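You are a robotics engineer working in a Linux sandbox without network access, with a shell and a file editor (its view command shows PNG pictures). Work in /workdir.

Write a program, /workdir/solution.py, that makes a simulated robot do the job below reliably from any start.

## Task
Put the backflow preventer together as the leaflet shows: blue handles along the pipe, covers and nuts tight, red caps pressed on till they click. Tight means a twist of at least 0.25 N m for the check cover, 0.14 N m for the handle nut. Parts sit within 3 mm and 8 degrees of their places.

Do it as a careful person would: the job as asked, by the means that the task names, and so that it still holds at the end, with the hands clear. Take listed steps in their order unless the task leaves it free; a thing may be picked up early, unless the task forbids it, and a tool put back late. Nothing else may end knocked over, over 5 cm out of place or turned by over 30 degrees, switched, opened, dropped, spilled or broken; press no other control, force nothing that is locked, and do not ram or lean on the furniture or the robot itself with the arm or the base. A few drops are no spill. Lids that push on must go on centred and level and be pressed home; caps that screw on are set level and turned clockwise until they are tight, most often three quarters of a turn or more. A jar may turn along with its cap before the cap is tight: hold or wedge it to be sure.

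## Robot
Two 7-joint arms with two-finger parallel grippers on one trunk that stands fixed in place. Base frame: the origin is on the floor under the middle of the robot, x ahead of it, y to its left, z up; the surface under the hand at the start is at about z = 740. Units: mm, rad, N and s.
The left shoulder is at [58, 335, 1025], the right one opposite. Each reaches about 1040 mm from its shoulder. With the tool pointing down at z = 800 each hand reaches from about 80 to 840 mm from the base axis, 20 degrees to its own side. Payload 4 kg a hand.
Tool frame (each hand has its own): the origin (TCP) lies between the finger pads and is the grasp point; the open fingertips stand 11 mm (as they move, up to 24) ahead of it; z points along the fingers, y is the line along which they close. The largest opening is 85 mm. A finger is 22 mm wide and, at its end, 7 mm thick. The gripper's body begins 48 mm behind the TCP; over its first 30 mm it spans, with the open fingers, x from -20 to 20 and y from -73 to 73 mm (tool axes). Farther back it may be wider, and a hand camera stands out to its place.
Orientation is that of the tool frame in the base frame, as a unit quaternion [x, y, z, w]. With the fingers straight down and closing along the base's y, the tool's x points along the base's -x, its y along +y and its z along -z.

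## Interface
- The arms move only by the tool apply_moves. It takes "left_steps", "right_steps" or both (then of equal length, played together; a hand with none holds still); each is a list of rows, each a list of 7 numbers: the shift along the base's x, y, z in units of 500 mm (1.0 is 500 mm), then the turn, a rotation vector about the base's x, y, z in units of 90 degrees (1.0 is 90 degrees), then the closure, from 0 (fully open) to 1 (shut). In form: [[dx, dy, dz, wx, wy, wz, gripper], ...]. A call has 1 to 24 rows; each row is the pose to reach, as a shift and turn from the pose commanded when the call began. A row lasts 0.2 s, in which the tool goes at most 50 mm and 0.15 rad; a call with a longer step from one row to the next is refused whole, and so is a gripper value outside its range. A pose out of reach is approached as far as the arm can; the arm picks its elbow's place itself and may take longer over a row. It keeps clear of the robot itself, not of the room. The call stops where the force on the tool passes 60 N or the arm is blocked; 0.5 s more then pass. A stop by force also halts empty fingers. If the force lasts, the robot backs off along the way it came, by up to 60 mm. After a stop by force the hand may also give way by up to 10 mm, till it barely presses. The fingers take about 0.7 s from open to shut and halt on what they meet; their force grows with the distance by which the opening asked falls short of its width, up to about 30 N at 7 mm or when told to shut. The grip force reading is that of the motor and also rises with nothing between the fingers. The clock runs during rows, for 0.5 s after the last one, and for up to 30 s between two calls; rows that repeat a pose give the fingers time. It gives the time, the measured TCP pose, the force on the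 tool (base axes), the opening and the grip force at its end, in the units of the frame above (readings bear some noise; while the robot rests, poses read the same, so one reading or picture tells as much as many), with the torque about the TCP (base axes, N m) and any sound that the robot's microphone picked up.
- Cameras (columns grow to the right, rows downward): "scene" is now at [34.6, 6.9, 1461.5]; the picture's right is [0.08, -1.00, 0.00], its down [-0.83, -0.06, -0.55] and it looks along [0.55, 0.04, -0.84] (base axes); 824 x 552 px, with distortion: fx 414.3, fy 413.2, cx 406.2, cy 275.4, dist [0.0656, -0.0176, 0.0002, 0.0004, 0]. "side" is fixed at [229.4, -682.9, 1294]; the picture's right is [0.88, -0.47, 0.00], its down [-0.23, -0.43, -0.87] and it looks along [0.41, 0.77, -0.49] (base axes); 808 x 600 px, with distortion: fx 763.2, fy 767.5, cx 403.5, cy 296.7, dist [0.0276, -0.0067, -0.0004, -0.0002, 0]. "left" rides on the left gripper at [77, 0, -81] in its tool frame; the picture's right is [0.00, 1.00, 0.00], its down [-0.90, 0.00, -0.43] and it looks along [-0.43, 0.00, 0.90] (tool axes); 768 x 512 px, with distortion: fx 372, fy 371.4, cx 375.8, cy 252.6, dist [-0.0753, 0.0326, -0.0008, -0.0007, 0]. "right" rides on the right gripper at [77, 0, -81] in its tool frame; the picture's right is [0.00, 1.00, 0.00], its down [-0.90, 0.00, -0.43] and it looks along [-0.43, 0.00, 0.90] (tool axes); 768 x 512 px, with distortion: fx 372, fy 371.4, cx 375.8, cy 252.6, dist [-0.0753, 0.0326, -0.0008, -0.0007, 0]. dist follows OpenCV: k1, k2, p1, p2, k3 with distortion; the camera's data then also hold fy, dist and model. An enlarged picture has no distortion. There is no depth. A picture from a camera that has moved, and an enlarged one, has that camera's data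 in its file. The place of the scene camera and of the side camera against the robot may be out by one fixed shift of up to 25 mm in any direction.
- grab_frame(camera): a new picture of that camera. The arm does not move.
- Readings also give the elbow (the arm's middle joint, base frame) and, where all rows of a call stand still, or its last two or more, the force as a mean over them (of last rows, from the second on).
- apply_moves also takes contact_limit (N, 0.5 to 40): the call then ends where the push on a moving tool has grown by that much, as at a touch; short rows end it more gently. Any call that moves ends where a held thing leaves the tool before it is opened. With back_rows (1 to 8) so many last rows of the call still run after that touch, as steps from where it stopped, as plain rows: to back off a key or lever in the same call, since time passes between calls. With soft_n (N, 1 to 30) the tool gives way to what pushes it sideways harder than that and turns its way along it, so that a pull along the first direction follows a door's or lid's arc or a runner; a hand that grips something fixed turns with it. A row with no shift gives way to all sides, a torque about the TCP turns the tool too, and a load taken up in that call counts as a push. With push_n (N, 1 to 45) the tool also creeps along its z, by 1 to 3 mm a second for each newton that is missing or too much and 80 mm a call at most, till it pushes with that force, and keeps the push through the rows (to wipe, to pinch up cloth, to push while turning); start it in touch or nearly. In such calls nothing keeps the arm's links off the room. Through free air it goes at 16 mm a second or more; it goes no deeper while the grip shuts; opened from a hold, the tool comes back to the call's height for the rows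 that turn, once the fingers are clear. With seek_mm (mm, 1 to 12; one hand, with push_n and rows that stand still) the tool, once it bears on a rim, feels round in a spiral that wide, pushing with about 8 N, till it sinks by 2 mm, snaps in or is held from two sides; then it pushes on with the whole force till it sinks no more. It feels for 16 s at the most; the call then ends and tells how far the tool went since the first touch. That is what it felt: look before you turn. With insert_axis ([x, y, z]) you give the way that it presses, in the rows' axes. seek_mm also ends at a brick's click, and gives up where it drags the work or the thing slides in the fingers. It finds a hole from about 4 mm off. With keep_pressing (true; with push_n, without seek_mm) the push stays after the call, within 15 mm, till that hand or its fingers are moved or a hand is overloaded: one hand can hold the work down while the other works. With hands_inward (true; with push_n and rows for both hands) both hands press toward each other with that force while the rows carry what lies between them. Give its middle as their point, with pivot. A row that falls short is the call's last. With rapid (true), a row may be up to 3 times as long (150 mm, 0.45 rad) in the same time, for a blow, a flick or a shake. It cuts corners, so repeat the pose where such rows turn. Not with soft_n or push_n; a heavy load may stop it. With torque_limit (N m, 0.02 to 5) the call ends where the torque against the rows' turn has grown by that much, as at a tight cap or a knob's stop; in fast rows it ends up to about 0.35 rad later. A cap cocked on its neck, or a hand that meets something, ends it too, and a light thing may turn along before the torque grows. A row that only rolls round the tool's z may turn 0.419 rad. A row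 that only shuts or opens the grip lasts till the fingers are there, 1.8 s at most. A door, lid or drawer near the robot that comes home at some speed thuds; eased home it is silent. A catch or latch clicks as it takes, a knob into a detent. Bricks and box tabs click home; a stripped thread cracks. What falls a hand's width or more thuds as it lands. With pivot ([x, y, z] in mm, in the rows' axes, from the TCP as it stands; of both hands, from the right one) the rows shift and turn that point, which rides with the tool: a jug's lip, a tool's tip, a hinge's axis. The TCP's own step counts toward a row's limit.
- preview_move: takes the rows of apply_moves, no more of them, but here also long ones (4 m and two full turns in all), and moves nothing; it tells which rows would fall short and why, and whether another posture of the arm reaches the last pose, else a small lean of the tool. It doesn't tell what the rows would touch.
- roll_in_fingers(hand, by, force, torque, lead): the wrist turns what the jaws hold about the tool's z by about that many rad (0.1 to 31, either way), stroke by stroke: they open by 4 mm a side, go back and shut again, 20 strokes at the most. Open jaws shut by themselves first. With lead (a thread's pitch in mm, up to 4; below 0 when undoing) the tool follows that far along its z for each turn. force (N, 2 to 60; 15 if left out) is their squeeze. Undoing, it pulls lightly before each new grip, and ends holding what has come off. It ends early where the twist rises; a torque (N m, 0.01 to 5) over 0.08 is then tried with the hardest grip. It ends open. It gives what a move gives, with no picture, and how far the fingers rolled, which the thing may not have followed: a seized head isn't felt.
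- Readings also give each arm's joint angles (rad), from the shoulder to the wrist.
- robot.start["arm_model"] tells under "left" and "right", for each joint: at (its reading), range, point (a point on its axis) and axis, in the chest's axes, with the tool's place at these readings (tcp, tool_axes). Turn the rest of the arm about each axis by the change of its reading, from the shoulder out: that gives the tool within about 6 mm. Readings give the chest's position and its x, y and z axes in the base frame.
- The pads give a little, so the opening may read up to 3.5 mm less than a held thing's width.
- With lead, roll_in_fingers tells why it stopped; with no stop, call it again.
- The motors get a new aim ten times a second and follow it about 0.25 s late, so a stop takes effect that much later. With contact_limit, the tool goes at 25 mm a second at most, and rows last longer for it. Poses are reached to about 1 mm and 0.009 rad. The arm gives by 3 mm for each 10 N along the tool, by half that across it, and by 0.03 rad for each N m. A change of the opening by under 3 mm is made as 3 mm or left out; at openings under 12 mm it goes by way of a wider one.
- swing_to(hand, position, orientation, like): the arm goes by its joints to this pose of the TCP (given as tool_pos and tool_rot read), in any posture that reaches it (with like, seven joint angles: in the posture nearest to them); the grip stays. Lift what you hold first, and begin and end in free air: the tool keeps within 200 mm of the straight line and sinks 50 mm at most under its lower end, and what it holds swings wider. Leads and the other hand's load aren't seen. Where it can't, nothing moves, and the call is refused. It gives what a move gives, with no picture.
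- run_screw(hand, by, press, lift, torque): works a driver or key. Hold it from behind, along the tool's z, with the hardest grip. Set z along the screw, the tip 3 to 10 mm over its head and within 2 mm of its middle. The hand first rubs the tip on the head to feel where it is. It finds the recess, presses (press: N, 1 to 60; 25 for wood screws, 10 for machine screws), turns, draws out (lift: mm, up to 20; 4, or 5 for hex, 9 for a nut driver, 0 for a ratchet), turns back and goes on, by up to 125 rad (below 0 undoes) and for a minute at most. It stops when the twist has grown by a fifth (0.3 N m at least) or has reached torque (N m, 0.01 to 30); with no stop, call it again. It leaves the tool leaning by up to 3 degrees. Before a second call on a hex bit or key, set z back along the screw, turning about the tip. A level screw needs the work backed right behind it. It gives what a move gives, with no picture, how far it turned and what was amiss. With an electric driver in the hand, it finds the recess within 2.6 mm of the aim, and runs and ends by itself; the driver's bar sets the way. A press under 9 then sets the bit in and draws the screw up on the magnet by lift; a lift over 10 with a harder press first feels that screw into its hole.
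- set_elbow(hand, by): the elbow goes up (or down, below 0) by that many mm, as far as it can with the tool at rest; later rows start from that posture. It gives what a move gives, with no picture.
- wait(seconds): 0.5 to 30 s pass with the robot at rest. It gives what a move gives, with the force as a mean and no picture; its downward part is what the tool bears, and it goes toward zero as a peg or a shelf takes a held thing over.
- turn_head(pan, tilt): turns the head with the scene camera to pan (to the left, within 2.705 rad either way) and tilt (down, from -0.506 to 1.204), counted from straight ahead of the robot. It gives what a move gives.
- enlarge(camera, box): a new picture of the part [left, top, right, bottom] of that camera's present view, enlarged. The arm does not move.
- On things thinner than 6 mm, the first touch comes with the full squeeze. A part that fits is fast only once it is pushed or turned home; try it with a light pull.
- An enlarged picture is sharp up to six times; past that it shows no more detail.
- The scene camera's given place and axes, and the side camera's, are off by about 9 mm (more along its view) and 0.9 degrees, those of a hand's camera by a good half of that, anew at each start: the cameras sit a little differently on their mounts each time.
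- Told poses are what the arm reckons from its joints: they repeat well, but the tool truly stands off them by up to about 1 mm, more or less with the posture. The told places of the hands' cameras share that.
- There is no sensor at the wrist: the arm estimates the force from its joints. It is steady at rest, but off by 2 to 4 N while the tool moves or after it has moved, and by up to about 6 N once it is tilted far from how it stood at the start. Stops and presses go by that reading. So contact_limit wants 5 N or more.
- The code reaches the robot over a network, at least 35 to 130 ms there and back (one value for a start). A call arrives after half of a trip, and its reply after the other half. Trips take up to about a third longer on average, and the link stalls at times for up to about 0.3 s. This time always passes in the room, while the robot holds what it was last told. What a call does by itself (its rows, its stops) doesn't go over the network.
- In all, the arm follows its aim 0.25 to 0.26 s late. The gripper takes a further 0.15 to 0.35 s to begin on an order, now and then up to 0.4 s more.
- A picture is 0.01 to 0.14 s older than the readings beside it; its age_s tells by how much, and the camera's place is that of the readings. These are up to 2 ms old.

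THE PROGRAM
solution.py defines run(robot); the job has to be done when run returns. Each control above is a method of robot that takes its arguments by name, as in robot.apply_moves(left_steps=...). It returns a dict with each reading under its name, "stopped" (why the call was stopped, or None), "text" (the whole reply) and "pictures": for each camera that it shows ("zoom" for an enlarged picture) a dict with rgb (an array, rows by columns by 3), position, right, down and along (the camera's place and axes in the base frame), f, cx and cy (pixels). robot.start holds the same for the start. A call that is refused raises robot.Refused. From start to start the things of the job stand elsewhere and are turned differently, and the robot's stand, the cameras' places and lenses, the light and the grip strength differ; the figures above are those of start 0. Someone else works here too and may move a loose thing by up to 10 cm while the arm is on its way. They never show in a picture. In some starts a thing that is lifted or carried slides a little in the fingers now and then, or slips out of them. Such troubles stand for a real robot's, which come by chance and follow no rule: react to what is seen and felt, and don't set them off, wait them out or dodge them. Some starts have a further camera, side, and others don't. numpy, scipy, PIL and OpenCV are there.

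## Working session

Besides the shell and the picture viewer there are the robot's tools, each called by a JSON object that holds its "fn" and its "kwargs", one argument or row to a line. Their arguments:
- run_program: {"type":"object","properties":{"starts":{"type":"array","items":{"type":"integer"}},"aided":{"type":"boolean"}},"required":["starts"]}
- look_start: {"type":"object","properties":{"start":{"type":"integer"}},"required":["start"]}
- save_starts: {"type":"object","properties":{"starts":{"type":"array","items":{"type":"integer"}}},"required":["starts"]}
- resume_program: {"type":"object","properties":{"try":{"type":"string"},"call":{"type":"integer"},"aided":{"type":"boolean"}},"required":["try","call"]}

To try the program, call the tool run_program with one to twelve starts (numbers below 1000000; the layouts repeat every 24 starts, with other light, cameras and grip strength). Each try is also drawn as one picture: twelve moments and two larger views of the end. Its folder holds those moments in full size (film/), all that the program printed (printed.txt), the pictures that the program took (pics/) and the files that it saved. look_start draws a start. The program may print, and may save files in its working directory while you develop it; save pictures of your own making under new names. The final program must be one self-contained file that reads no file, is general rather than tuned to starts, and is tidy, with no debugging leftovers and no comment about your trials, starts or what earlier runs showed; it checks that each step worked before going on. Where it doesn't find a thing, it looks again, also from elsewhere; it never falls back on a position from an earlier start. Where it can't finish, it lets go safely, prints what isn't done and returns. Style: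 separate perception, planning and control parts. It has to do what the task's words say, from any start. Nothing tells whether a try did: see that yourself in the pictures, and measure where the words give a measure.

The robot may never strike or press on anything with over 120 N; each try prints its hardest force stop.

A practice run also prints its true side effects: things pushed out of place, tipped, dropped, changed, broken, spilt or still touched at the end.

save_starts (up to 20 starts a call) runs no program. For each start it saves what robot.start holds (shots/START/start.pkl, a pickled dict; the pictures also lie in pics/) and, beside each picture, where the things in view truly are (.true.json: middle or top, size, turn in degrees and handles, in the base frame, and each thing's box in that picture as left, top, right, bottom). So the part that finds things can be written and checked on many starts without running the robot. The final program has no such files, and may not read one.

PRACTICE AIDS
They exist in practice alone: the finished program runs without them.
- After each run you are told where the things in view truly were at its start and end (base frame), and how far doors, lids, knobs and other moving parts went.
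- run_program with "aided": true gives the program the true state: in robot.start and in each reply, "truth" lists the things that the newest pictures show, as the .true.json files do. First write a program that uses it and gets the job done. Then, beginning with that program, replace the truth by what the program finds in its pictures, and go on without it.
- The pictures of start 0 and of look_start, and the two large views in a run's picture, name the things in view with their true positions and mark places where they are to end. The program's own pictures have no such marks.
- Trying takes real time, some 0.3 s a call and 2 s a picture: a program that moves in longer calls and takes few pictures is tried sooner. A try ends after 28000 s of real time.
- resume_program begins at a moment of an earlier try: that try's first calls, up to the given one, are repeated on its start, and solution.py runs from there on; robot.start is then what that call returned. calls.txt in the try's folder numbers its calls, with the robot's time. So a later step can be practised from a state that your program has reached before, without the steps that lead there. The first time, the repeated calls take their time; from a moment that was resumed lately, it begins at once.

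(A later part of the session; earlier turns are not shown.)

```bash
cd /workdir && ls && wc -l src/*.py && cat src/00_dev.py src/10_geometry.py src/20_parts.py
```

```text
__pycache__
ba0.py
brief.sh
camtool.py
dev.py
devrun.py
dv.py
e1.py
e10.py
e11.py
e2.py
e3.py
e4.py
e5.py
e6.py
e7.py
e8.py
e9.py
fit2.py
fitbody.py
fitparts.py
mk.sh
mont.py
ortho.py
parts_data.py
pics
runs
shots
show.py
solution.py
src
start0
starts.py
t_ground.py
t_inv.py
t_plan.py
tints.py
tmp
truth.py
tune.py
xl2.py
xl3.py
xlib.py
    24 src/00_dev.py
   194 src/10_geometry.py
   149 src/20_parts.py
   194 src/30_vision.py
   283 src/32_find.py
    76 src/34_measure.py
    85 src/40_arm.py
   336 src/42_plan.py
   158 src/60_hand.py
   142 src/62_look.py
   232 src/64_handle.py
   153 src/66_job.py
  2026 total
import time, pickle, json, sys
LOG=[]; TAG=['']
def say(*a): print(*a,file=open('say.txt','a'))
def note(**k): LOG[-1].setdefault('fits',[]).append(k)
import numpy as np
np.set_printoptions(precision=2, suppress=True, linewidth=200)
def trace(link,control,arguments,reply):
    link.n=getattr(link,'n',0)+1
    r=link.readings
    if control in ('grab_frame','enlarge'): return
    hs=[h for h in ('left','right') if h+'_steps' in arguments or arguments.get('hand')==h]
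    extra=[l[:330].replace('the force on the tool changed by as much as was asked; the commanded pose now lies on the row\'s line, as far along as the tool got','TOUCH') for l in reply['text'].split('\n') if not l.startswith(('left_','right_','chest','head pan','time')) and 'joints allow' not in l]
    opt=' '.join('%s=%s'%(k[:7],len(v) if k.endswith('steps') else (np.round(v,2).tolist() if not isinstance(v,(str,bool)) else v)) for k,v in arguments.items())
    say('  .%d'%link.n,r['time'],control[:5].replace('apply',''),opt,*['%s F%s T%s o%s/%s q%s'%(r[h+'_tool_pos'],r[h+'_wrist_force'],r[h+'_torque'][2],r[h+'_opening'],r[h+'_finger_force'],[round(r[h+'_joint angles'][k],1) for k in (2,5,6)]) for h in hs or (['left','right'] if control=='wait' else [])],*extra)
def keep(hand,pic,box):
    pic={k:v for k,v in pic.items() if k!='truth'}; pic['rgb']=cv2.imencode('.jpg',np.asarray(pic['rgb'])[...,::-1],[1,97,cv2.IMWRITE_JPEG_SAMPLING_FACTOR,cv2.IMWRITE_JPEG_SAMPLING_FACTOR_444])[1]
    h=hand.side
    LOG.append(dict(n=hand.link.n,tag=TAG[0],cam=h,box=box,pic=pic,mount=hand.mount,tint=hand.tint,state={k:v for k,v in hand.link.readings.items() if k.startswith(h)}))
def save(): pickle.dump(LOG,open('log.pkl','wb'))
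SKIP=(); GO_ON=True; T0=time.time()
def report(part,body,place):
    l=inverse(body)@part.pose
    say('  at place',part.kind.name,l[:3,3]-[*place,part.kind.home],'tilt %.1f yaw %.0f match %.2f'%(np.degrees(angle_between(l[:3,2],UP)),np.degrees(heading(l[:3,0])),part.match),'HOME' if sits_home(part,body,place) else 'no')
    note(what='place',kind=part.kind.name,pose=part.pose)
import itertools
import re
from dataclasses import dataclass
from functools import cached_property, lru_cache

import cv2
import numpy as np
from scipy import ndimage
from scipy.spatial.transform import Rotation

# ======================================================================================
# Geometry. Lengths are in mm, angles in rad; a pose is a 4 x 4 matrix.
# ======================================================================================

X, Y, UP = np.eye(3)


def unit(v):
    return v / np.maximum(np.linalg.norm(v, axis=-1, keepdims=True), 1e-12)


def length(v):
    return float(np.linalg.norm(v))


def turn(rotvec):
    return cv2.Rodrigues(np.asarray(rotvec, float))[0]


def rotvec_of(rot):
    return Rotation.from_matrix(rot).as_rotvec()


def angle_between(a, b):
    return float(np.arctan2(length(np.cross(a, b)), np.dot(a, b)))


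def swing(a, b):
    """The shortest rotation that takes direction a to direction b."""
    axis = np.cross(a, b)
    if length(axis) < 1e-9:
        axis = np.cross(a, X if abs(a[0]) < 0.9 else Y)
    return turn(unit(axis) * angle_between(a, b))


def wrap(angle, period=2 * np.pi):
    return (angle + period / 2) % period - period / 2


def heading(v):
    return float(np.arctan2(v[1], v[0]))


def level(angle):
    """The horizontal direction with this heading."""
    return np.array([np.cos(angle), np.sin(angle), 0.0])


def pose(position=(0, 0, 0), rot=np.eye(3)):
    matrix = np.eye(4)
    matrix[:3, :3], matrix[:3, 3] = rot, position
    return matrix


def inverse(p):
    return pose(-p[:3, :3].T @ p[:3, 3], p[:3, :3].T)


def apply(p, points):
    return np.asarray(points, float) @ p[:3, :3].T + p[:3, 3]


def shifted(p, by):
    return pose(p[:3, 3] + by, p[:3, :3])


def nudged(p, step):
    """The pose shifted by step[:3] and turned about its own origin by step[3:], in outer axes."""
    return pose(p[:3, 3] + step[:3], turn(step[3:]) @ p[:3, :3])


def rise(value, start, end):
    """Goes from 0 at start to 1 at end, in either direction."""
    return np.clip((value - start) / (end - start), 0, 1)


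def sphere(step):
    """Directions about this angle apart, in rings from straight up to straight down."""
    return np.array([np.sin(tilt) * level(around) + np.cos(tilt) * UP
                     for tilt in np.linspace(0, np.pi, round(np.pi / step) + 1)
                     for around in np.linspace(0, 2 * np.pi, max(round(2 * np.pi * np.sin(tilt) / step), 1), False)])


class Shape:
    """A solid made of convex four-sided faces, which can tell the edges that a camera sees of it."""

    def __init__(self, vertices, faces):
        self.vertices, self.faces = np.asarray(vertices, float), np.asarray(faces)
        corner = self.vertices[self.faces]
        self.areas = np.cross(corner[:, 2] - corner[:, 0], corner[:, 3] - corner[:, 1]) / 2
        self.normals = unit(self.areas)
        ends = np.sort(np.stack([self.faces, np.roll(self.faces, -1, 1)], -1).reshape(-1, 2), 1)
        order = np.lexsort(ends.T)
        paired = np.flatnonzero((ends[order[1:]] == ends[order[:-1]]).all(1))
        self.edges = ends[order[paired]]
        self.sides = np.stack([order[paired], order[paired + 1]], 1) // 4
        self.crease = (self.normals[self.sides[:, 0]] * self.normals[self.sides[:, 1]]).sum(1) < 0.88

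    def __add__(self, other):
        return Shape(np.vstack([self.vertices, other.vertices]),
                     np.vstack([self.faces, other.faces + len(self.vertices)]))

    def at(self, position=(0, 0, 0), rot=np.eye(3)):
        return Shape(self.vertices @ rot.T + position, self.faces)

    def facing(self, eye):
        return ((eye - self.vertices[self.faces[:, 0]]) * self.normals).sum(1) > 0

    def hides(self, eye, points):
        """Which of the points lie behind the shape, seen from the eye."""
        front = self.facing(eye)
        corner = self.vertices[self.faces[front]] - eye
        normals, rays = self.normals[front], (points - eye).T.astype(np.float32)
        hidden = normals.astype(np.float32) @ rays < (normals * corner[:, 0]).sum(1)[:, None] - 0.05
        for k in range(4):
            hidden &= np.cross(corner[:, k], corner[:, (k + 1) % 4]).astype(np.float32) @ rays <= 0
        return hidden.any(0)

    def outline(self, eye, spacing):
        """Points along the creases and contours in sight, spaced by an angle of view.

        Gives each point's edge and its share of the way along that edge."""
        front = self.facing(eye)[self.sides]
        shown = np.flatnonzero((front[:, 0] != front[:, 1]) | (self.crease & front.any(1)))
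        ends = unit(self.vertices[self.edges[shown]] - eye)
        span = np.linalg.norm(ends[:, 1] - ends[:, 0], axis=1)
        total = np.cumsum(span)
        along = np.arange(spacing / 2, total[-1], spacing)
        index = np.searchsorted(total, along)
        edge, share = shown[index], 1 - (total[index] - along) / span[index]
        seen = ~self.hides(eye, self.on_edges(edge, share)[0])
        return edge[seen], share[seen]

    def on_edges(self, edge, share):
        a, b = self.vertices[self.edges[edge, 0]], self.vertices[self.edges[edge, 1]]
        return a + (b - a) * share[:, None], unit(b - a)

    def surface(self, eye, count):
        """So many points spread over the surface in sight."""
        corner, chance = self.vertices[self.faces], np.random.default_rng(0)
        seen = np.maximum((self.areas * unit(eye - corner[:, 0])).sum(1), 0)
        points = (corner[chance.choice(len(seen), 3 * count, p=seen / seen.sum())]
                  * chance.dirichlet(np.ones(4), 3 * count)[..., None]).sum(1)
        return np.resize(points[~self.hides(eye, points)], (count, 3))


def skin(rings):
    """The solid bounded by a closed series of rings of points. A ring of like points is a pole."""
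    rings = np.asarray(rings, float)
    ring = np.arange(rings.size // 3).reshape(rings.shape[:2])
    pole = np.ptp(rings, axis=1).max(1) < 1e-9
    ring[pole] = ring[pole, :1]
    upper = np.roll(ring, -1, 0)
    faces = np.stack([ring, np.roll(ring, -1, 1), np.roll(upper, -1, 1), upper], -1)
    return Shape(rings.reshape(-1, 3), faces[~(pole & np.roll(pole, -1))].reshape(-1, 4))


def circle(radius, height, sides, phase=0.0):
    return [radius * level(phase + 2 * np.pi * k / sides) + height * UP for k in range(sides)]


def lathe(profile, sides=24, phase=0.0):
    """The solid swept by a closed (radius, height) profile that runs outward at the bottom."""
    return skin([circle(radius, height, sides, phase) for radius, height in profile])


def rod(radius, bottom, top, sides=24, phase=0.0, chamfer=0.0):
    crown = [(radius, top - chamfer), (radius - chamfer, top)] if chamfer else [(radius, top)]
    return lathe([(0, bottom), (radius, bottom), *crown, (0, top)], sides, phase)


def hexagon(flats, bottom, top, phase=0.0):
    return rod(flats / np.sqrt(3), bottom, top, 6, phase)


def block(low, high):
    return Shape(list(itertools.product(*zip(low, high))),
                 [(0, 1, 3, 2), (4, 6, 7, 5), (0, 4, 5, 1), (2, 3, 7, 6), (0, 2, 6, 4), (1, 5, 7, 3)])


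def slab(corners, half):
    """The solid between x = -half and x = half over four (y, z) corners, given counterclockwise."""
    a, b, c, d = corners
    return Shape([(x, *corner) for x in (-half, half) for corner in (a, d, b, c)], block(-UP, UP).faces)


# ======================================================================================
# The things of the job. A part's frame has its origin under its middle and z along its axis.
# The body's frame has its origin under the plate, x along the pipe and the cocks toward -y.
# ======================================================================================

TABLE, BOARD, CLOTH, TALL = 740.0, 749.0, 800.0, 960.0
CHAMBERS, STEMS = [(-42, 0), (42, 0)], [(-128, 0), (128, 0)]
COCKS = [(-86, -40), (0, -40), (86, -40)]


def pipework_shape():
    shape = rod(16, -110, 110).at((0, 0, 42), turn(Y * np.pi / 2))
    for x, y in CHAMBERS:
        shape += lathe([(0, 21), (16, 21.5), (19.5, 24), (22, 28), (23, 33), (23, 83.1), (19.55, 83.1),
                        (18.35, 81.9), (18.35, 61.1), (0, 61.1)], 40).at((x, y, 0))
    for x, y in STEMS:
        shape += (rod(9.9, 45, 67.8) + rod(5.55, 67, 77.5, 4, np.pi / 4) + rod(4, 77, 89, 16, chamfer=1)).at((x, y, 0))
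        valve = hexagon(33, 100.3, 112.7, np.pi / 6) + hexagon(33, 143.3, 155.7, np.pi / 6) + rod(18.55, 82, 94)
        valve += lathe([(0, 112), (16.2, 112), (18, 118), (19, 124), (19, 132), (18, 138), (16.2, 144), (0, 144)])
        shape += valve.at((0, 0, 42), turn(Y * np.sign(x) * np.pi / 2))
    for x, y in COCKS:
        shape += (hexagon(14.8, 35.3, 56, np.pi / 6) + rod(4.8, 55, 66, 16, chamfer=1)).at((x, y, 0))
        shape += rod(5.9, 5, 38, 12).at((x, 0, 42.1), turn(X * np.pi / 2))
    return shape


def handle_shape():
    def ring(quarter, z):
        half = quarter + [(-x, y) for x, y in quarter[::-1]]
        return [(side * x, side * y, z) for side in (1, -1) for x, y in half]
    rim = [(28.6, 3.7), (28.1, 5.6), (26.6, 7.0), (24.6, 7.6), (9.8, 8.8)]
    hole = [(4.35, 1), (4.35, 2), (4.35, 3), (4.35, 4.35), (2, 4.35)]
    return skin([ring(hole, 0), ring(rim, 0), ring(rim, 11), ring(hole, 11)])


def nut_shape():
    def ring(z):
        return [6.55 / np.cos(wrap(a, np.pi / 3)) * level(a) + z * UP for a in np.arange(24) * np.pi / 12]
    return skin([circle(4.3, 0, 24), ring(0), ring(6.4), circle(4.3, 6.4, 24)])


PIPEWORK = pipework_shape()
BODY = PIPEWORK + block((-159.7, -59.4, 0), (159.7, 59.4, 10)) + block((-55, -56.9, 9), (55, -42.8, 10.2))


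@dataclass(frozen=True)
class Hold:
    """A way to take a part between the pads, across its axis."""
    width: float
    heights: tuple                  # points of the axis to go for, the best first
    lines: tuple = tuple(range(0, 360, 15))     # headings of the closing line, in degrees
    floor: float = -np.inf          # the pads must stay above this height
    squeeze: float = 8.0            # by how much less than the width the fingers are asked to open
    pitch: float = np.radians(75)   # the part can be fitted with the tool this far off its axis; never if negative


@dataclass(eq=False)
class Kind:
    """A kind of part. Heights are those of its underside in the body's frame."""
    name: str
    shape: Shape
    places: list
    entry: float                    # where it begins to engage
    rest: float                     # where it comes to by a light push
    home: float                     # where it sits at the end
    snag: float                     # stopped this far above its rest, it has not gone in
    slack: float                    # it may be let go this far above its rest
    holds: list
    spin: float = 0.0               # the turn about its axis after which it looks the same; 0 if round
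    two_way: bool = False           # the same either way up
    tight: float = 0.0              # the twist in N m that it must be screwed down with
    lead: float = 0.0               # its thread's pitch

    @cached_property
    def middle(self):
        return self.shape.vertices[:, 2].max() / 2 * UP

    @cached_property
    def radius(self):
        return np.linalg.norm(self.shape.vertices - self.middle, axis=1).max()


FLATS, CORNERS = tuple(range(0, 360, 60)), tuple(range(30, 360, 60))
CAP = Kind("cap", lathe([(0, 11), (5.1, 11), (5.1, 1), (6.1, 0), (8.4, 0), (8.4, 14.8), (7.1, 16), (0, 16)]),
           COCKS, entry=66, rest=56.9, home=55.6, snag=4, slack=3, holds=[Hold(16.8, (11, 8, 14))])
SEAT = Kind("seat", lathe([(8.9, 0), (16.6, 0), (18, 1.4), (18, 30.9), (15.9, 30.9), (14.9, 29.9), (14.9, 4.9),
                           (9.9, 4.9), (8.9, 3.9)], 36),
            CHAMBERS, entry=83.1, rest=61.1, home=61.1, snag=5, slack=9, holds=[Hold(36, (27, 16), pitch=0.7)])
POPPET = Kind("poppet", lathe([(0, 0), (7, 0), (8.4, 1.5), (8.4, 5.3), (13.4, 5.3), (14.4, 6.3), (14.4, 10.1),
                               (4.5, 12), (4.5, 45.4), (3.3, 46.6), (0, 46.6)], 32),
              CHAMBERS, entry=92, rest=61.5, home=61.5, snag=3, slack=7, holds=[Hold(9, (39, 31), floor=15, pitch=1.6)])
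SPRING = Kind("spring", lathe([(6, 0), (7.7, 0), (7.7, 33), (6, 33)]), CHAMBERS, entry=108, rest=72.5, home=72.5,
              snag=6, slack=12, two_way=True, holds=[Hold(15.5, (28, 22), squeeze=3.5)])
GASKET = Kind("gasket", lathe([(18.3, 0), (22.6, 0), (22.6, 3.9), (18.3, 3.9)], 36), CHAMBERS, entry=108, rest=90,
              home=83.1, snag=5, slack=4, two_way=True, holds=[Hold(45.2, (3.1,), squeeze=27, pitch=0.1)])
COVER = Kind("cover", lathe([(0, 18), (23.4, 18), (23.4, 0), (27, 0), (27, 17), (20.2, 21.5), (13, 25), (0, 25)], 36)
             + hexagon(31.4, 21, 38.4, np.pi / 6),
             CHAMBERS, entry=104, rest=79.3, home=75, snag=3.3, slack=0, spin=np.pi / 3, tight=0.25, lead=1.5,
             holds=[Hold(31.4, (34,), FLATS, floor=26, pitch=0.09), Hold(54, (9,), pitch=-1)])
HANDLE = Kind("handle", handle_shape(), STEMS, entry=89, rest=67.8, home=67.8, snag=5, slack=2, spin=np.pi,
              two_way=True, holds=[Hold(17.6, (7,), (90, 270), pitch=0.6), Hold(57.2, (5.5,), (0, 180), pitch=-1)])
NUT = Kind("nut", nut_shape(), STEMS, entry=89, rest=86.3, home=78.8, snag=2.2, slack=0, spin=np.pi / 3, two_way=True,
           tight=0.14, lead=1.25, holds=[Hold(13.1, (3.2,), FLATS, floor=1, pitch=0.09),
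                                         Hold(13.1, (3.2,), FLATS, pitch=-1), Hold(15, (3.2,), CORNERS, pitch=-1)])
WALL_PINCH = Hold(8.8, (), squeeze=6.8)
LEAFLET = [CAP, SEAT, POPPET, SPRING, GASKET, COVER, HANDLE, NUT]


@dataclass(eq=False)
class Part:
    kind: Kind
    pose: np.ndarray
    match: float = 1.0

    @property
    def middle(self):
        return apply(self.pose, self.kind.middle)

    @property
    def tilt(self):
        return angle_between(self.pose[:3, 2], UP)

    @property
    def foot(self):
        return apply(self.pose, self.kind.shape.vertices)[:, 2].min()

    @property
    def solid(self):
        return self.kind.shape, self.pose

    def flipped(self):
        """The same solid, for a part that is the same either way up."""
        return Part(self.kind, self.pose @ pose(2 * self.kind.middle, turn(np.pi * X)), self.match)


def fingertip(opening):
    """How far the fingertips stand ahead of the TCP."""
    return float(np.interp(opening, (0, 17, 29, 42, 59, 72, 85), (24.1, 24.3, 23.7, 22.1, 19.1, 15.5, 11.0)))


def fingers_shape(opening):
    """Both fingers with their links in the tool's frame, a little larger than they are."""
    gap, tip = opening / 2, fingertip(opening)
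    finger = block((-11.5, gap - 0.4, tip - 38), (11.5, gap + 8, tip + 0.5))
    finger += slab([(gap + 1, tip - 48), (gap + 17, tip - 48), (gap + 14, tip - 1), (gap + 1, tip - 1)], 9)
    finger += slab([(max(gap - 9, 0), -64), (78, -64), (gap + 38, tip - 48), (gap + 1, tip - 41)], 17)
    return finger + finger.at(rot=turn(np.pi * UP))
```

```bash
cd /workdir && cat src/30_vision.py src/32_find.py src/34_measure.py
```

```text
# ======================================================================================
# Perception: pictures, and fitting shapes to their edges
# ======================================================================================

CAMERA_PITCH = np.radians(25.5)
CAMERA_MOUNT = pose((77, 0, -81), turn(-CAMERA_PITCH * Y) @ turn(np.pi / 2 * UP))
STANCE_ERROR = 0.35


def tints(rgb):
    """For each pixel the logarithms of red over green, of blue over green, and of the brightness."""
    red, green, blue = cv2.split(cv2.log(cv2.GaussianBlur(np.float32(rgb), (0, 0), 0.8) + 6))
    return red - green, blue - green, (red + green + blue) / 3


def table_tint(rgb):
    """The commonest green in a picture, which tells the camera's colour cast."""
    samples, tint = np.dstack(tints(rgb)[:2])[::4, ::4].reshape(-1, 2), np.array([-0.15, -0.17])
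    for width in (0.12, 0.1, 0.07, 0.05, 0.04, 0.04):
        tint = np.average(samples, 0, np.exp(-0.5 * ((samples - tint) ** 2).sum(1) / width ** 2) + 1e-12)
    return tint


def likeness(name, red, blue, light):
    """How much each pixel has the colour of this thing, from its tints against the table's."""
    if name == "table":
        return rise(np.hypot(red - 0.02, blue + 0.015), 0.13, 0.08)
    if name == "wood":
        return rise(np.hypot(red - 0.36, (blue + 0.28) / 1.3), 0.21, 0.13)
    if name == "plate":
        return rise(np.hypot(red - 0.04, blue - 0.22), 0.15, 0.09) * rise(light, 0.1, -0.1)
    if name == "cap":
        return rise(red + 0.8 * blue, 0.45, 0.75)
    if name == "handle":
        return rise(blue - red, 0.3, 0.55)
    if name == "poppet":
        return rise(-blue - 1.6 * red, -0.15, 0.1) * rise(-blue, 0.25, 0.45)
    if name == "cover":
        return rise(red - blue, 0.7, 0.95) * rise(-blue - 1.6 * red, 0.05, -0.15) * rise(red + 0.8 * blue, 0.5, 0.3)
    grey = rise(blue + 0.75 * red, 0.0, 0.18) * rise(red, 0.04, 0.1) * rise(red, 0.55, 0.4)
    if name == "gasket":
        return grey * rise(light, -0.3, -0.6)
    if name == "seat":
        return grey * rise(blue, -0.15, -0.05) * rise(light, -0.7, -0.3)
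    return grey * rise(blue, -0.3, -0.05)


class View:
    """A hand camera's picture without distortion, and where it was taken from."""

    def __init__(self, picture, tool, mount, tint, opening):
        self.focal = np.array([picture["f"], picture.get("fy", picture["f"])], float)
        self.centre = np.array([picture["cx"], picture["cy"]], float)
        self.rgb = np.asarray(picture["rgb"])
        if picture.get("dist") is not None:
            matrix = np.array([[self.focal[0], 0, self.centre[0]], [0, self.focal[1], self.centre[1]], [0, 0, 1]])
            self.rgb = cv2.undistort(self.rgb, matrix, np.array(picture["dist"], float))
        self.size = np.array(self.rgb.shape[1::-1])
        self.tool, self.mount, self.tint, self.fingers = tool, mount, tint, fingers_shape(opening)
        self.layers = []

    @property
    def pose(self):
        return self.tool @ self.mount

    @property
    def eye(self):
        return self.pose[:3, 3]

    @cached_property
    def colours(self):
        """The picture's tints against the table's. Warm colours that are overexposed get their red back."""
        red, blue, light = tints(self.rgb)
        red, blue = red - np.float32(self.tint[0]), blue - np.float32(self.tint[1])
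        red[(self.rgb[..., 0] > 250) & (blue < -0.08) & (red < 0.3)] = 0.3
        table = np.hypot(red, blue) < 0.06
        return red, blue, light - (np.median(light[table]) if table.mean() > 0.05 else np.median(light) - 0.15)

    def clear_of(self, solids=()):
        """1 where the picture shows neither the fingers nor one of these solids, else 0."""
        mask = np.ones(self.rgb.shape[:2], np.uint8)
        for shape, where in [(self.fingers, self.tool), *solids]:
            corners = np.clip(self.project(apply(where, shape.vertices)), -2e4, 2e4).round().astype(np.int32)
            for face in corners[shape.faces[shape.facing(apply(inverse(where), self.eye))]]:
                cv2.fillConvexPoly(mask, face, 0)
        return cv2.erode(mask, np.ones((5, 5)), borderValue=0).astype(np.float32)

    def pixels(self, local):
        return local[..., :2] / np.maximum(local[..., 2:], 1.0) * self.focal + self.centre

    def project(self, points):
        return self.pixels(apply(inverse(self.pose), points))

    def scale(self, point):
        """Pixels for each mm at this point."""
        return self.focal[0] / max(apply(inverse(self.pose), point)[2], 20.0)

    def shows(self, points):
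        """Which of the points are in the picture and not behind the fingers."""
        pixels = self.project(points)
        inside = (pixels > 4).all(1) & (pixels < self.size - 5).all(1)
        return inside & ~self.fingers.hides(self.mount[:3, 3], apply(inverse(self.tool), points))

    def layer(self, depth):
        """The smoothed picture, halved so many times."""
        while len(self.layers) <= depth:
            self.layers.append(cv2.pyrDown(self.layers[-1]) if self.layers
                               else cv2.GaussianBlur(self.rgb.astype(np.float32), (0, 0), 0.8))
        return self.layers[depth]

    def edges_across(self, pixels, normals, reach):
        """The strongest edges that cross short lines: their offsets in pixels, weights and pixel size."""
        depth = int(np.clip(np.ceil(np.log2(reach / 9)), 0, 3))
        steps = np.arange(-np.ceil(reach / 2 ** depth) - 2, np.ceil(reach / 2 ** depth) + 3)
        line = pixels[:, None] / 2 ** depth + steps[:, None] * normals[:, None]
        profile = 0
        for aside in (-2, 0, 2):
            where = (line + aside * normals[:, None, ::-1] * (1, -1)).astype(np.float32)
            profile += cv2.remap(self.layer(depth), where, None, cv2.INTER_LINEAR, borderMode=cv2.BORDER_REPLICATE) / 3
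        slope = np.linalg.norm(profile[:, 2:] - profile[:, :-2], axis=2) / 2
        a, b, c = slope[:, :-2], slope[:, 1:-1], slope[:, 2:]
        strength = np.where((b > a) & (b >= c), b, 0)
        offset = steps[2:-2] + np.clip(0.5 * (a - c) / np.minimum(a - 2 * b + c, -1e-6), -0.5, 0.5)
        best = np.argsort(-strength, 1)[:, :4]
        strength = np.take_along_axis(strength, best, 1) ** 2
        return np.take_along_axis(offset, best, 1) * 2 ** depth, strength / (strength + 30), 2 ** depth


@dataclass
class Fit:
    pose: np.ndarray
    match: float = 0.0              # the share of the outline that lies on edges in the pictures
    outline: float = 0.0            # how many points of outline were looked at
    mount_error: tuple = (0.0,) * 6


def edge_evidence(shape, where, view, camera, reach, hiders):
    """For points on the shape's outline: how its shift and turn, and the camera's, move each across
    its edge, and the picture's edges near it. All are in pixels of the layer that was searched."""
    eye, scale = camera[:3, 3], view.scale(where[:3, 3])
    spacing = max(5.0, 0.6 * reach * scale) / view.focal[0]
    local, along = shape.on_edges(*shape.outline(apply(inverse(where), eye), spacing))
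    points, along = apply(where, local), along @ where[:3, :3].T
    keep = view.shows(points)
    for other, its_pose in hiders:
        keep &= ~other.hides(apply(inverse(its_pose), eye), apply(inverse(its_pose), points))
    if keep.sum() < 4:
        return None
    points, seen, along = points[keep], apply(inverse(camera), points[keep]), along[keep] @ camera[:3, :3]
    pixels = view.pixels(seen)
    normals = unit(view.pixels(seen + 0.01 * along) - pixels)[:, ::-1] * (1, -1)
    offsets, weights, size = view.edges_across(pixels, normals, max(reach * scale, 3.0))
    pull = np.c_[normals * view.focal, -(normals * (pixels - view.centre)).sum(1)] / seen[:, 2:] / size
    outer = pull @ camera[:3, :3].T
    return (np.c_[outer, np.cross(points - where[:3, 3], outer)], -np.c_[pull, np.cross(seen, pull)],
            offsets / size, weights)


def fit_shape(shape, guess, views, doubt, reaches, hiders=(), stance=STANCE_ERROR, mount_doubt=None):
    """Moves the shape till its edges lie on the pictures' edges.

    doubt is how far the guess may be out (six standard deviations, or their covariance); reaches are the
    distances at which edges are sought, pass by pass. The tool may stand off each told pose by stance.
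    With mount_doubt, the camera's seat on the hand is fitted too."""
    stations = [tuple(view.tool[:3, 3]) for view in views]
    slots = [12 + 3 * list(dict.fromkeys(stations)).index(station) for station in stations]
    spread = np.full(max(slots) + 3, max(stance, 1e-6))
    spread[6:12] = 1e-6 if mount_doubt is None else mount_doubt
    prior = np.diag(spread ** -2.0)
    prior[:6, :6] = np.linalg.inv(doubt if np.ndim(doubt) == 2 else np.diag(np.square(doubt)))
    state, match = np.zeros(len(spread)), 0.0
    for reach in reaches:
        rows = []
        for view, slot in zip(views, slots):
            camera = shifted(view.pose, state[slot:slot + 3]) @ nudged(np.eye(4), state[6:12])
            evidence = edge_evidence(shape, nudged(guess, state[:6]), view, camera, reach, hiders)
            if evidence:
                slope = np.zeros((len(evidence[0]), len(state)))
                slope[:, :6], slope[:, 6:12], slope[:, slot:slot + 3] = *evidence[:2], -evidence[0][:, :3]
                rows.append((slope, *evidence[2:]))
        if not rows:
            return Fit(guess)
        slope, offsets, weights = map(np.concatenate, zip(*rows))
        step = np.zeros(len(state))
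        for width in np.geomspace(max(np.abs(offsets).max() / 2, 1.0), 1.0, 7):
            share = weights * np.exp(-0.5 * ((offsets - (slope @ step)[:, None]) / width) ** 2)
            total = share.sum(1)
            trust = total / (total + 0.15) / (2 * width) ** 2
            step = np.linalg.solve(slope.T @ (slope * trust[:, None]) + prior,
                                   slope.T @ (trust * (share * offsets).sum(1) / (total + 1e-9)) - prior @ state)
        state, match = state + step, float(share.max(1).mean())
    return Fit(nudged(guess, state[:6]), match, len(offsets), state[6:12])


# ======================================================================================
# Perception: maps of the table, and finding the body and the parts
# ======================================================================================

CELL, MAP_CORNER, MAP_SHAPE = 2.0, np.array([180.0, -680.0]), (420, 760)


def cells(points):
    """The map's row and column under each point."""
    index = np.clip(np.rint((points[..., :2] - MAP_CORNER) / CELL), 0, np.array(MAP_SHAPE) - 1).astype(np.intp)
    return index[..., 0], index[..., 1]


def cell_points(rows, columns, height):
    return np.stack([MAP_CORNER[0] + CELL * rows, MAP_CORNER[1] + CELL * columns, height + 0 * rows], -1)


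def disc(radius):
    return cv2.getStructuringElement(cv2.MORPH_ELLIPSE, (2 * round(radius / CELL) + 1,) * 2)


def map_to_picture(view, height):
    """The homography from the map, at this height, to the view's pixels."""
    plane = np.array([[0, CELL, MAP_CORNER[0]], [CELL, 0, MAP_CORNER[1]], [0, 0, height], [0, 0, 1]])
    return np.c_[np.diag([*view.focal, 1])[:, :2], [*view.centre, 1]] @ inverse(view.pose)[:3] @ plane


def from_above(view, image, height):
    """An image of the view laid onto the map, as if all in it were at this height."""
    return cv2.warpPerspective(image, map_to_picture(view, height), MAP_SHAPE[::-1],
                               flags=cv2.INTER_LINEAR | cv2.WARP_INVERSE_MAP)


class Survey:
    """Views of the table, with what is already known in them left out."""

    def __init__(self, views, known=()):
        self.views, self.known, self.clear = views, list(known), [view.clear_of(known) for view in views]

    def leave_out(self, solids):
        self.known += solids
        self.clear = [clear * view.clear_of(solids) for view, clear in zip(self.views, self.clear)]

    def confine(self, area):
        """Leaves out what does not stand against this area of the table."""
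        for view, clear in zip(self.views, self.clear):
            clear *= cv2.warpPerspective(np.uint8(area), map_to_picture(view, TABLE), tuple(map(int, view.size)))

    def showing(self, point, count):
        """The nearest views that show the point and what is round it."""
        around = point + 15 * np.array([X, Y, -X, -Y])
        views = [view for view, clear in zip(self.views, self.clear) if view.shows(around).all()
                 and clear[tuple(np.int32(view.project(around).T[::-1]))].any()]
        return sorted(views, key=lambda view: length(view.eye - point))[:count]

    def images(self, *names):
        return [clear * np.minimum(sum(likeness(name, *view.colours) for name in names), 1)
                for view, clear in zip(self.views, self.clear)]

    def laid(self, images, height):
        return np.array([from_above(view, image, height) for view, image in zip(self.views, images)])

    def agreed(self, images, height):
        """The mean of the images over the views that show each cell at this height."""
        return self.laid(images, height).sum(0) / (self.laid(self.clear, height).sum(0) + 0.3)


def stamp(heights, shape, where):
    """Raises a map of heights to a solid's upper faces."""
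    points = apply(where, shape.vertices)
    faces = shape.faces[shape.normals @ where[2, :3] > 0.01]
    tops, layer = points[faces, 2].max(1), np.zeros_like(heights)
    corners = np.rint((points[:, 1::-1] - MAP_CORNER[::-1]) / CELL).astype(np.int32)
    for k in np.argsort(tops):
        cv2.fillConvexPoly(layer, corners[faces[k]], float(tops[k]))
    np.maximum(heights, layer, out=heights)


@dataclass
class Ground:
    """The fixed things: the heights of table, boards and whatever is large; where the table is, and where bare."""
    heights: np.ndarray
    top: np.ndarray
    bare: np.ndarray


def hull(points):
    """The map of the convex hull of these (column, row) cells."""
    return cv2.fillConvexPoly(np.zeros(MAP_SHAPE, np.uint8), cv2.convexHull(np.int32(points)), 1) > 0


def opened(image, radius):
    """The map without what is narrower than a disc of this radius."""
    return cv2.morphologyEx(np.float32(image), cv2.MORPH_OPEN, disc(radius))


def map_ground(survey, body):
    """A cell is as high as the lowest point over it through which table, board or cloth was seen."""
    table, plate = survey.images("table"), np.zeros(MAP_SHAPE, np.float32)
    stamp(plate, block((-172, -72, 0), (172, 72, 1)), body)
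    green = opened(survey.agreed(table, TABLE) > 0.5, 8) > 0
    corners = np.argwhere(green)[:, ::-1]
    top, room = hull(corners), hull(np.vstack([corners, corners * (1, 0)]))
    patches, _ = ndimage.label(opened((survey.agreed(survey.images("wood"), BOARD) > 0.5) & top & (plate == 0), 8))
    boards = np.zeros(MAP_SHAPE, bool)
    for patch in np.flatnonzero(np.bincount(patches.ravel()) * CELL ** 2 > 8000)[1:]:
        boards |= hull(np.argwhere(patches == patch)[:, ::-1])
    cloth = cv2.dilate(opened(survey.agreed(survey.images("cap"), CLOTH - 30) > 0.4, 15), disc(30)) > 0
    lowest = np.float32(np.select([boards | (plate > 0) | ~top, cloth], [TABLE, CLOTH], TALL))
    bare, beside = np.zeros(MAP_SHAPE, bool), cv2.dilate(np.uint8(green), disc(30)) & top
    for view, seen in zip(survey.views, survey.laid(table, TABLE) * beside > 0.8):
        bare |= seen
        eye = (view.eye[1::-1] - MAP_CORNER[::-1]) / CELL
        for height in np.arange(TABLE, min(TALL, view.eye[2] - 50), 15):
            shrink = (view.eye[2] - height) / (view.eye[2] - TABLE)
            through = cv2.warpAffine(np.uint8(seen & green | boards), np.c_[shrink * np.eye(2), (1 - shrink) * eye],
                                     MAP_SHAPE[::-1]) > 0
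            lowest[through] = np.minimum(lowest[through], height)
    lowest[bare] = TABLE
    large = np.minimum(lowest, cv2.dilate(opened(cv2.morphologyEx(lowest, cv2.MORPH_CLOSE, disc(4)), 40), disc(20)))
    return Ground(np.float32(np.select([~room, boards], [TALL, BOARD], large)), top, bare & ~boards)


def find_body(survey, shape=BODY, mount_doubt=None):
    """Finds the plate by its colour, then fits the body's shape to it either way round."""
    plate = survey.agreed(survey.images("plate"), TABLE + 10)[::2, ::2]
    offsets = np.moveaxis(np.mgrid[-48:49, -48:49], 0, -1) * 2 * CELL
    guesses = []
    for yaw in np.radians(np.arange(0, 180, 3)):
        along, across = np.abs(offsets @ level(yaw)[:2]), np.abs(offsets @ level(yaw + np.pi / 2)[:2])
        inside = (along < 160) & (across < 60)
        score = cv2.filter2D(plate, -1, np.float32(inside) * 2 - ((along < 176) & (across < 76)),
                             borderType=cv2.BORDER_CONSTANT)
        guesses.append((score.max(), yaw, np.unravel_index(score.argmax(), score.shape)))
    _, yaw, (row, column) = max(guesses)
    middle = cell_points(2 * row, 2 * column, TABLE)
    views = survey.showing(middle, 3)
    return max((fit_shape(shape, pose(middle, turn(a * UP)), views, [10, 10, 0.1, 1e-3, 1e-3, 0.08], [12, 8, 5, 3, 2],
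                          stance=STANCE_ERROR if mount_doubt is None else 3.0, mount_doubt=mount_doubt)
                for a in (yaw, yaw + np.pi)), key=lambda fit: fit.match)


def colour_patches(kind, survey, area):
    """The points of the area at which the views agree best on a patch of the part's colour and size."""
    images, size = survey.images(kind.name), np.hypot(*kind.shape.vertices[:, :2].T).max()
    heights, scores = TABLE + kind.middle[2] + np.arange(0, 21, 5), []
    for height in heights:
        colour = survey.agreed(images, height) ** 1.5
        scores.append(cv2.filter2D(colour - opened(colour, size + 4), -1, disc(size) / disc(size).sum()))
    best = np.max(scores, 0) * area
    while best.max() > 0.04:
        row, column = np.unravel_index(best.argmax(), MAP_SHAPE)
        yield cell_points(row, column, heights[np.argmax([score[row, column] for score in scores])])
        cv2.circle(best, (int(column), int(row)), round(1.4 * kind.radius / CELL), 0, -1)


SIGHT_LINES = sphere(np.radians(12))


@lru_cache(None)
def templates(kind):
    """The attitudes in which a part is sought; and, for each line of sight, points of its outline,
    their directions, and points of its surface, all about its middle."""
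    axes = [axis for axis in sphere(np.radians(15)) if axis[2] > -1e-6 or not kind.two_way]
    spins = np.arange(0, kind.spin - 1e-6, np.radians(15)) if kind.spin else [0.0]
    attitudes = np.array([swing(UP, axis) @ turn(spin * UP) for axis in axes for spin in spins])
    shape, looks = kind.shape.at(-kind.middle), []
    for eye in SIGHT_LINES * 250:
        edge, share = shape.outline(eye, kind.radius / 250 / 12)
        chosen = np.linspace(0, len(edge), 64, False).astype(int)
        looks.append((*shape.on_edges(edge[chosen], share[chosen]), shape.surface(eye, 24)))
    return (attitudes, *map(np.array, zip(*looks)))


def template_scores(kind, view, near, offsets, pixel):
    """How well the view bears out the part in each attitude, with its middle at each offset from near."""
    attitudes, *looks = templates(kind)
    distance = length(view.eye - near)
    frame = swing(view.pose[:3, 2], near - view.eye) @ view.pose[:3, :3]

    def flat(points):
        local = points @ frame
        return local[..., :2] * distance / (distance + local[..., 2:]) / pixel

    shifts = np.rint(flat(offsets)).astype(int)
    play = np.abs(shifts).max()
    half = play + int(1.15 * kind.radius / pixel) + 2
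    grid = np.moveaxis(np.mgrid[-half:half + 1, -half:half + 1], 0, -1)
    where = view.project(near + grid * pixel @ frame[:, :2].T).astype(np.float32)
    depth = int(np.clip(np.log2(1.3 * pixel * view.scale(near)), 0, 3))
    patch = cv2.remap(view.layer(depth), where / 2 ** depth, None, cv2.INTER_LINEAR)
    slopes = np.gradient(patch, axis=(0, 1))
    tensor = ((slopes[0] + 1j * slopes[1]) ** 2).sum(2)
    channels = [abs(tensor) / (abs(tensor) + 120) * np.cos(np.angle(tensor) / 2 - k * np.pi / 8) ** 6 for k in range(8)]
    channels.append(likeness(kind.name, *(cv2.remap(tint, where, None, cv2.INTER_LINEAR) for tint in view.colours)))
    shown = view.shows((near + grid * pixel @ frame[:, :2].T).reshape(-1, 3)).reshape(grid.shape[:2])
    windows = np.lib.stride_tricks.sliding_window_view(np.float32(np.where(shown, channels, 0.3)),
                                                       (2 * play + 1,) * 2, (1, 2))
    line = np.argmax((view.eye - near) @ attitudes @ SIGHT_LINES.T, 1)
    outline, along, surface = (look[line] @ attitudes.transpose(0, 2, 1) for look in looks)
    along = along @ frame
    channel = np.rint(np.arctan2(-along[..., 0], along[..., 1]) / (np.pi / 8)).astype(int) % 8
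    total = 0
    for points, channel, weight in ((outline, channel, 1.0), (surface, np.full(surface.shape[:2], 8), 0.5)):
        index = np.rint(flat(points)).astype(int) + half - play
        total += weight * sum(windows[channel[:, k], index[:, k, 0], index[:, k, 1]]
                              for k in range(points.shape[1])) / points.shape[1]
    return total[:, shifts[:, 0] + play, shifts[:, 1] + play]


def standing_out(part, views):
    """How much more of the part's colour the views show inside its outline than just outside."""
    gains = [0.0]
    for view in views:
        corners, rim = view.project(apply(part.pose, part.kind.shape.vertices)), 5 * view.scale(part.middle)
        low = np.int32(np.clip(corners.min(0) - rim, 0, view.size - 1))
        high = np.int32(np.clip(corners.max(0) + rim, low + 1, view.size))
        colour = likeness(part.kind.name, *(tint[low[1]:high[1], low[0]:high[0]] for tint in view.colours))
        outside = np.ones(colour.shape, np.uint8)
        for face in np.int32(np.rint(corners - low))[part.kind.shape.faces]:
            cv2.fillConvexPoly(outside, face, 0)
        away = cv2.distanceTransform(outside, cv2.DIST_L2, 3) / rim
        inner, outer = colour[away == 0], colour[(away > 0.25) & (away < 1)]
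        if len(inner) and len(outer):
            gains.append(inner.mean() - outer.mean())
    return max(float(np.sum(gains)) / (len(views) + 0.3), 0.0)


def recognise(kind, views, near, within, hiders=()):
    """The pose, with its middle within so many mm of near, in which the part explains the views best."""
    pixel = max(kind.radius / 16, 0.7)
    steps = np.arange(-round(within / pixel), round(within / pixel) + 1) * pixel
    offsets = np.array(list(itertools.product(steps, steps, steps[::2])))
    attitudes = templates(kind)[0]
    scores = sum(template_scores(kind, view, near, offsets, pixel) for view in views)
    lowest = (attitudes[:, 2] @ (kind.shape.vertices - kind.middle).T).min(1)
    scores[lowest[:, None] + offsets[:, 2] + near[2] < TABLE - 3] = 0
    best, axes = scores.max(1), attitudes[:, :, 2]
    chosen = [np.argmax(best * (axes[:, 2] > 0.999))]
    for _ in range(5):
        chosen.append(np.argmax(best))
        alike = axes @ axes[chosen[-1]]
        best = best * ((np.abs(alike) if kind.two_way else alike) < 0.93)
    finest = 2.5 / max(view.scale(near) for view in views)
    found = []
    for rank, k in enumerate(chosen):
        guess = pose(near + offsets[scores[k].argmax()], attitudes[k])
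        lean = 0.15 if rank else 1e-3
        fit = fit_shape(kind.shape.at(-kind.middle), guess, views, [3, 3, 3, lean, lean, 0.15],
                        np.geomspace(2.5 * pixel, min(finest, pixel), 5), hiders)
        part = Part(kind, fit.pose @ pose(-kind.middle), fit.match)
        found.append(((fit.match - 0.15) * fit.outline ** 0.5 * (0.3 + standing_out(part, views))
                      * (1.0 if rank else 1.08), rank, part))
    return max(found)[2]


def find_parts(survey, ground, wanted, dismissed):
    """The likeliest so many parts of each kind. Kinds that are easily told come first and are then left out.
    A part counts for less where a closer look has found none before."""
    tall = (ground.heights > BOARD) & (cv2.dilate(ground.heights, disc(60)) > CLOTH + 40)
    survey.confine(cv2.erode(np.uint8(ground.top), disc(6)))
    area = cv2.erode(np.uint8(ground.top), disc(40), borderValue=0) & cv2.erode(np.uint8(~tall), disc(12))
    parts = []
    for kind in (COVER, HANDLE, POPPET, CAP, SEAT, GASKET, SPRING, NUT):
        rated = []
        for point in itertools.islice(colour_patches(kind, survey, area), wanted[kind] and wanted[kind] + 6):
            views = survey.showing(point, 4)
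            if views:
                part = recognise(kind, views, point, 10, survey.known[:1])
                doubts = sum(old.kind is kind and length(old.middle - part.middle) < 15 for old in dismissed)
                rated.append((part.match * (0.3 + standing_out(part, views)) * 0.75 ** doubts, part))
        chosen = []
        for rating, part in sorted(rated, key=lambda pair: -pair[0]):
            part.rating = rating  #DEV
            if rating > 0.25 and all(length((other.middle - part.middle)[:2]) > 12 for other in chosen):
                chosen.append(part)
        find_parts.extra[kind] = chosen[wanted[kind]:]  #DEV
        parts += chosen[:wanted[kind]]
        survey.leave_out([part.solid for part in chosen[:wanted[kind]]])
    return parts
find_parts.extra = {}  #DEV


# ======================================================================================
# Perception: measuring things from close by
# ======================================================================================

MOUNT_DOUBT = [4, 4, 8, 0.01, 0.01, 0.01]


def fit_mount(views, body, hiders=()):
    """From wide and enlarged views in turn: the body's fit and the camera's seat on the hand."""
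    for these, doubt, reaches in ((views[::2], [15, 15, 2, 0.003, 0.003, 0.1], [20, 14, 9, 5, 3, 2]),
                                  (views, [5, 5, 2, 0.002, 0.002, 0.1], [4, 2, 1, 0.6, 0.4])):
        fit = fit_shape(BODY, body, these, doubt, reaches, hiders, mount_doubt=MOUNT_DOUBT)
        body, mount = fit.pose, views[0].mount @ nudged(np.eye(4), np.array(fit.mount_error))
        for view in views:
            view.mount = mount
    return fit, mount


def refit(part, views, hiders=(), shift=1.5):
    """The part fitted anew. One that stands straight is kept so, and one sunk in a surface is put back on it."""
    lean = 0.05 if part.tilt > 0.02 else 1e-3
    fit = fit_shape(part.kind.shape, part.pose, views, [shift, shift, shift, lean, lean, 0.05], [2, 1, 0.6, 0.4], hiders)
    found = Part(part.kind, fit.pose, fit.match)
    for surface in (TABLE, BOARD):
        if 0.7 < surface - found.foot < 5:
            fit = fit_shape(part.kind.shape, shifted(found.pose, (surface - found.foot) * UP), views,
                            [shift, shift, 0.01, lean / 5, lean / 5, 0.05], [2, 1, 0.6, 0.4], hiders)
            return Part(part.kind, fit.pose, fit.match)
    return found


def convincing(part):
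    """Whether a fit is good enough to act on. The spring's coils follow its tube only roughly."""
    return part.match > (0.27 if part.kind is SPRING else 0.36)


def fit_load(load, hold, view, play=1.0):
    """A held part's pose in the tool's frame. The pads centre it; it may have slid or pivoted between them."""
    axes, guess = view.tool[:3, :3].T, view.tool @ load.pose
    lever = guess[:3, 3] - apply(view.tool, (fingertip(hold.width) - 4) * UP)
    shifts, turns = ((1.5, 1.5, 1.5), (0.06,) * 3) if hold is WALL_PINCH else ((play, 0.3, play), (0.01, 0.03 * play, 0.02))
    moves = np.array([np.r_[size * axis, 0, 0, 0] for size, axis in zip(shifts, axes)]
                     + [size * np.r_[np.cross(axis, lever), axis] for size, axis in zip(turns, axes)])
    fit = fit_shape(load.kind.shape, guess, [view], moves.T @ moves, np.geomspace(2.5 * play, 0.3, 5), stance=0)
    return Part(load.kind, inverse(view.tool) @ fit.pose, fit.match)


def fit_at_place(kind, where, views, hiders):
    """The best fit of a part that should be at about this pose, turned anyhow if it is screwed on."""
    spins = np.radians([0, 15, 30, 45] if kind.tight else [0])
    fit = max((fit_shape(kind.shape, where @ pose(rot=turn(spin * UP)), views, [0.6, 0.6, 2.5, 0.03, 0.03, 0.12],
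                         [2.5, 1.5, 0.8, 0.4], hiders) for spin in spins), key=lambda fit: fit.match)
    return Part(kind, fit.pose, fit.match)


def offsets(part, body, place):
    """How far a part is off its place: sideways, upward, and in angle."""
    local = Part(part.kind, inverse(body) @ part.pose)
    local = local.flipped() if part.kind.two_way and local.tilt > np.pi / 2 else local
    askew = abs(wrap(heading(local.pose[:3, 0]), np.pi)) if part.kind is HANDLE else 0
    return length(local.middle[:2] - place), local.pose[2, 3] - part.kind.home, max(local.tilt, askew)


def sits_home(part, body, place):
    aside, above, angle = offsets(part, body, place)
    return convincing(part) and aside < 2.5 and abs(above) < (4 if part.kind is SPRING else 2.8) and angle < 0.125


def is_started(part, body, place):
    """Whether a part sits so that pressing or turning will bring it home."""
    aside, above, angle = offsets(part, body, place)
    if part.kind is GASKET:
        return aside < 9 and above < 16 and angle < 0.6
    return (part.kind is CAP or part.kind.tight) and aside < 3 and above < 11 and angle < 0.17
```

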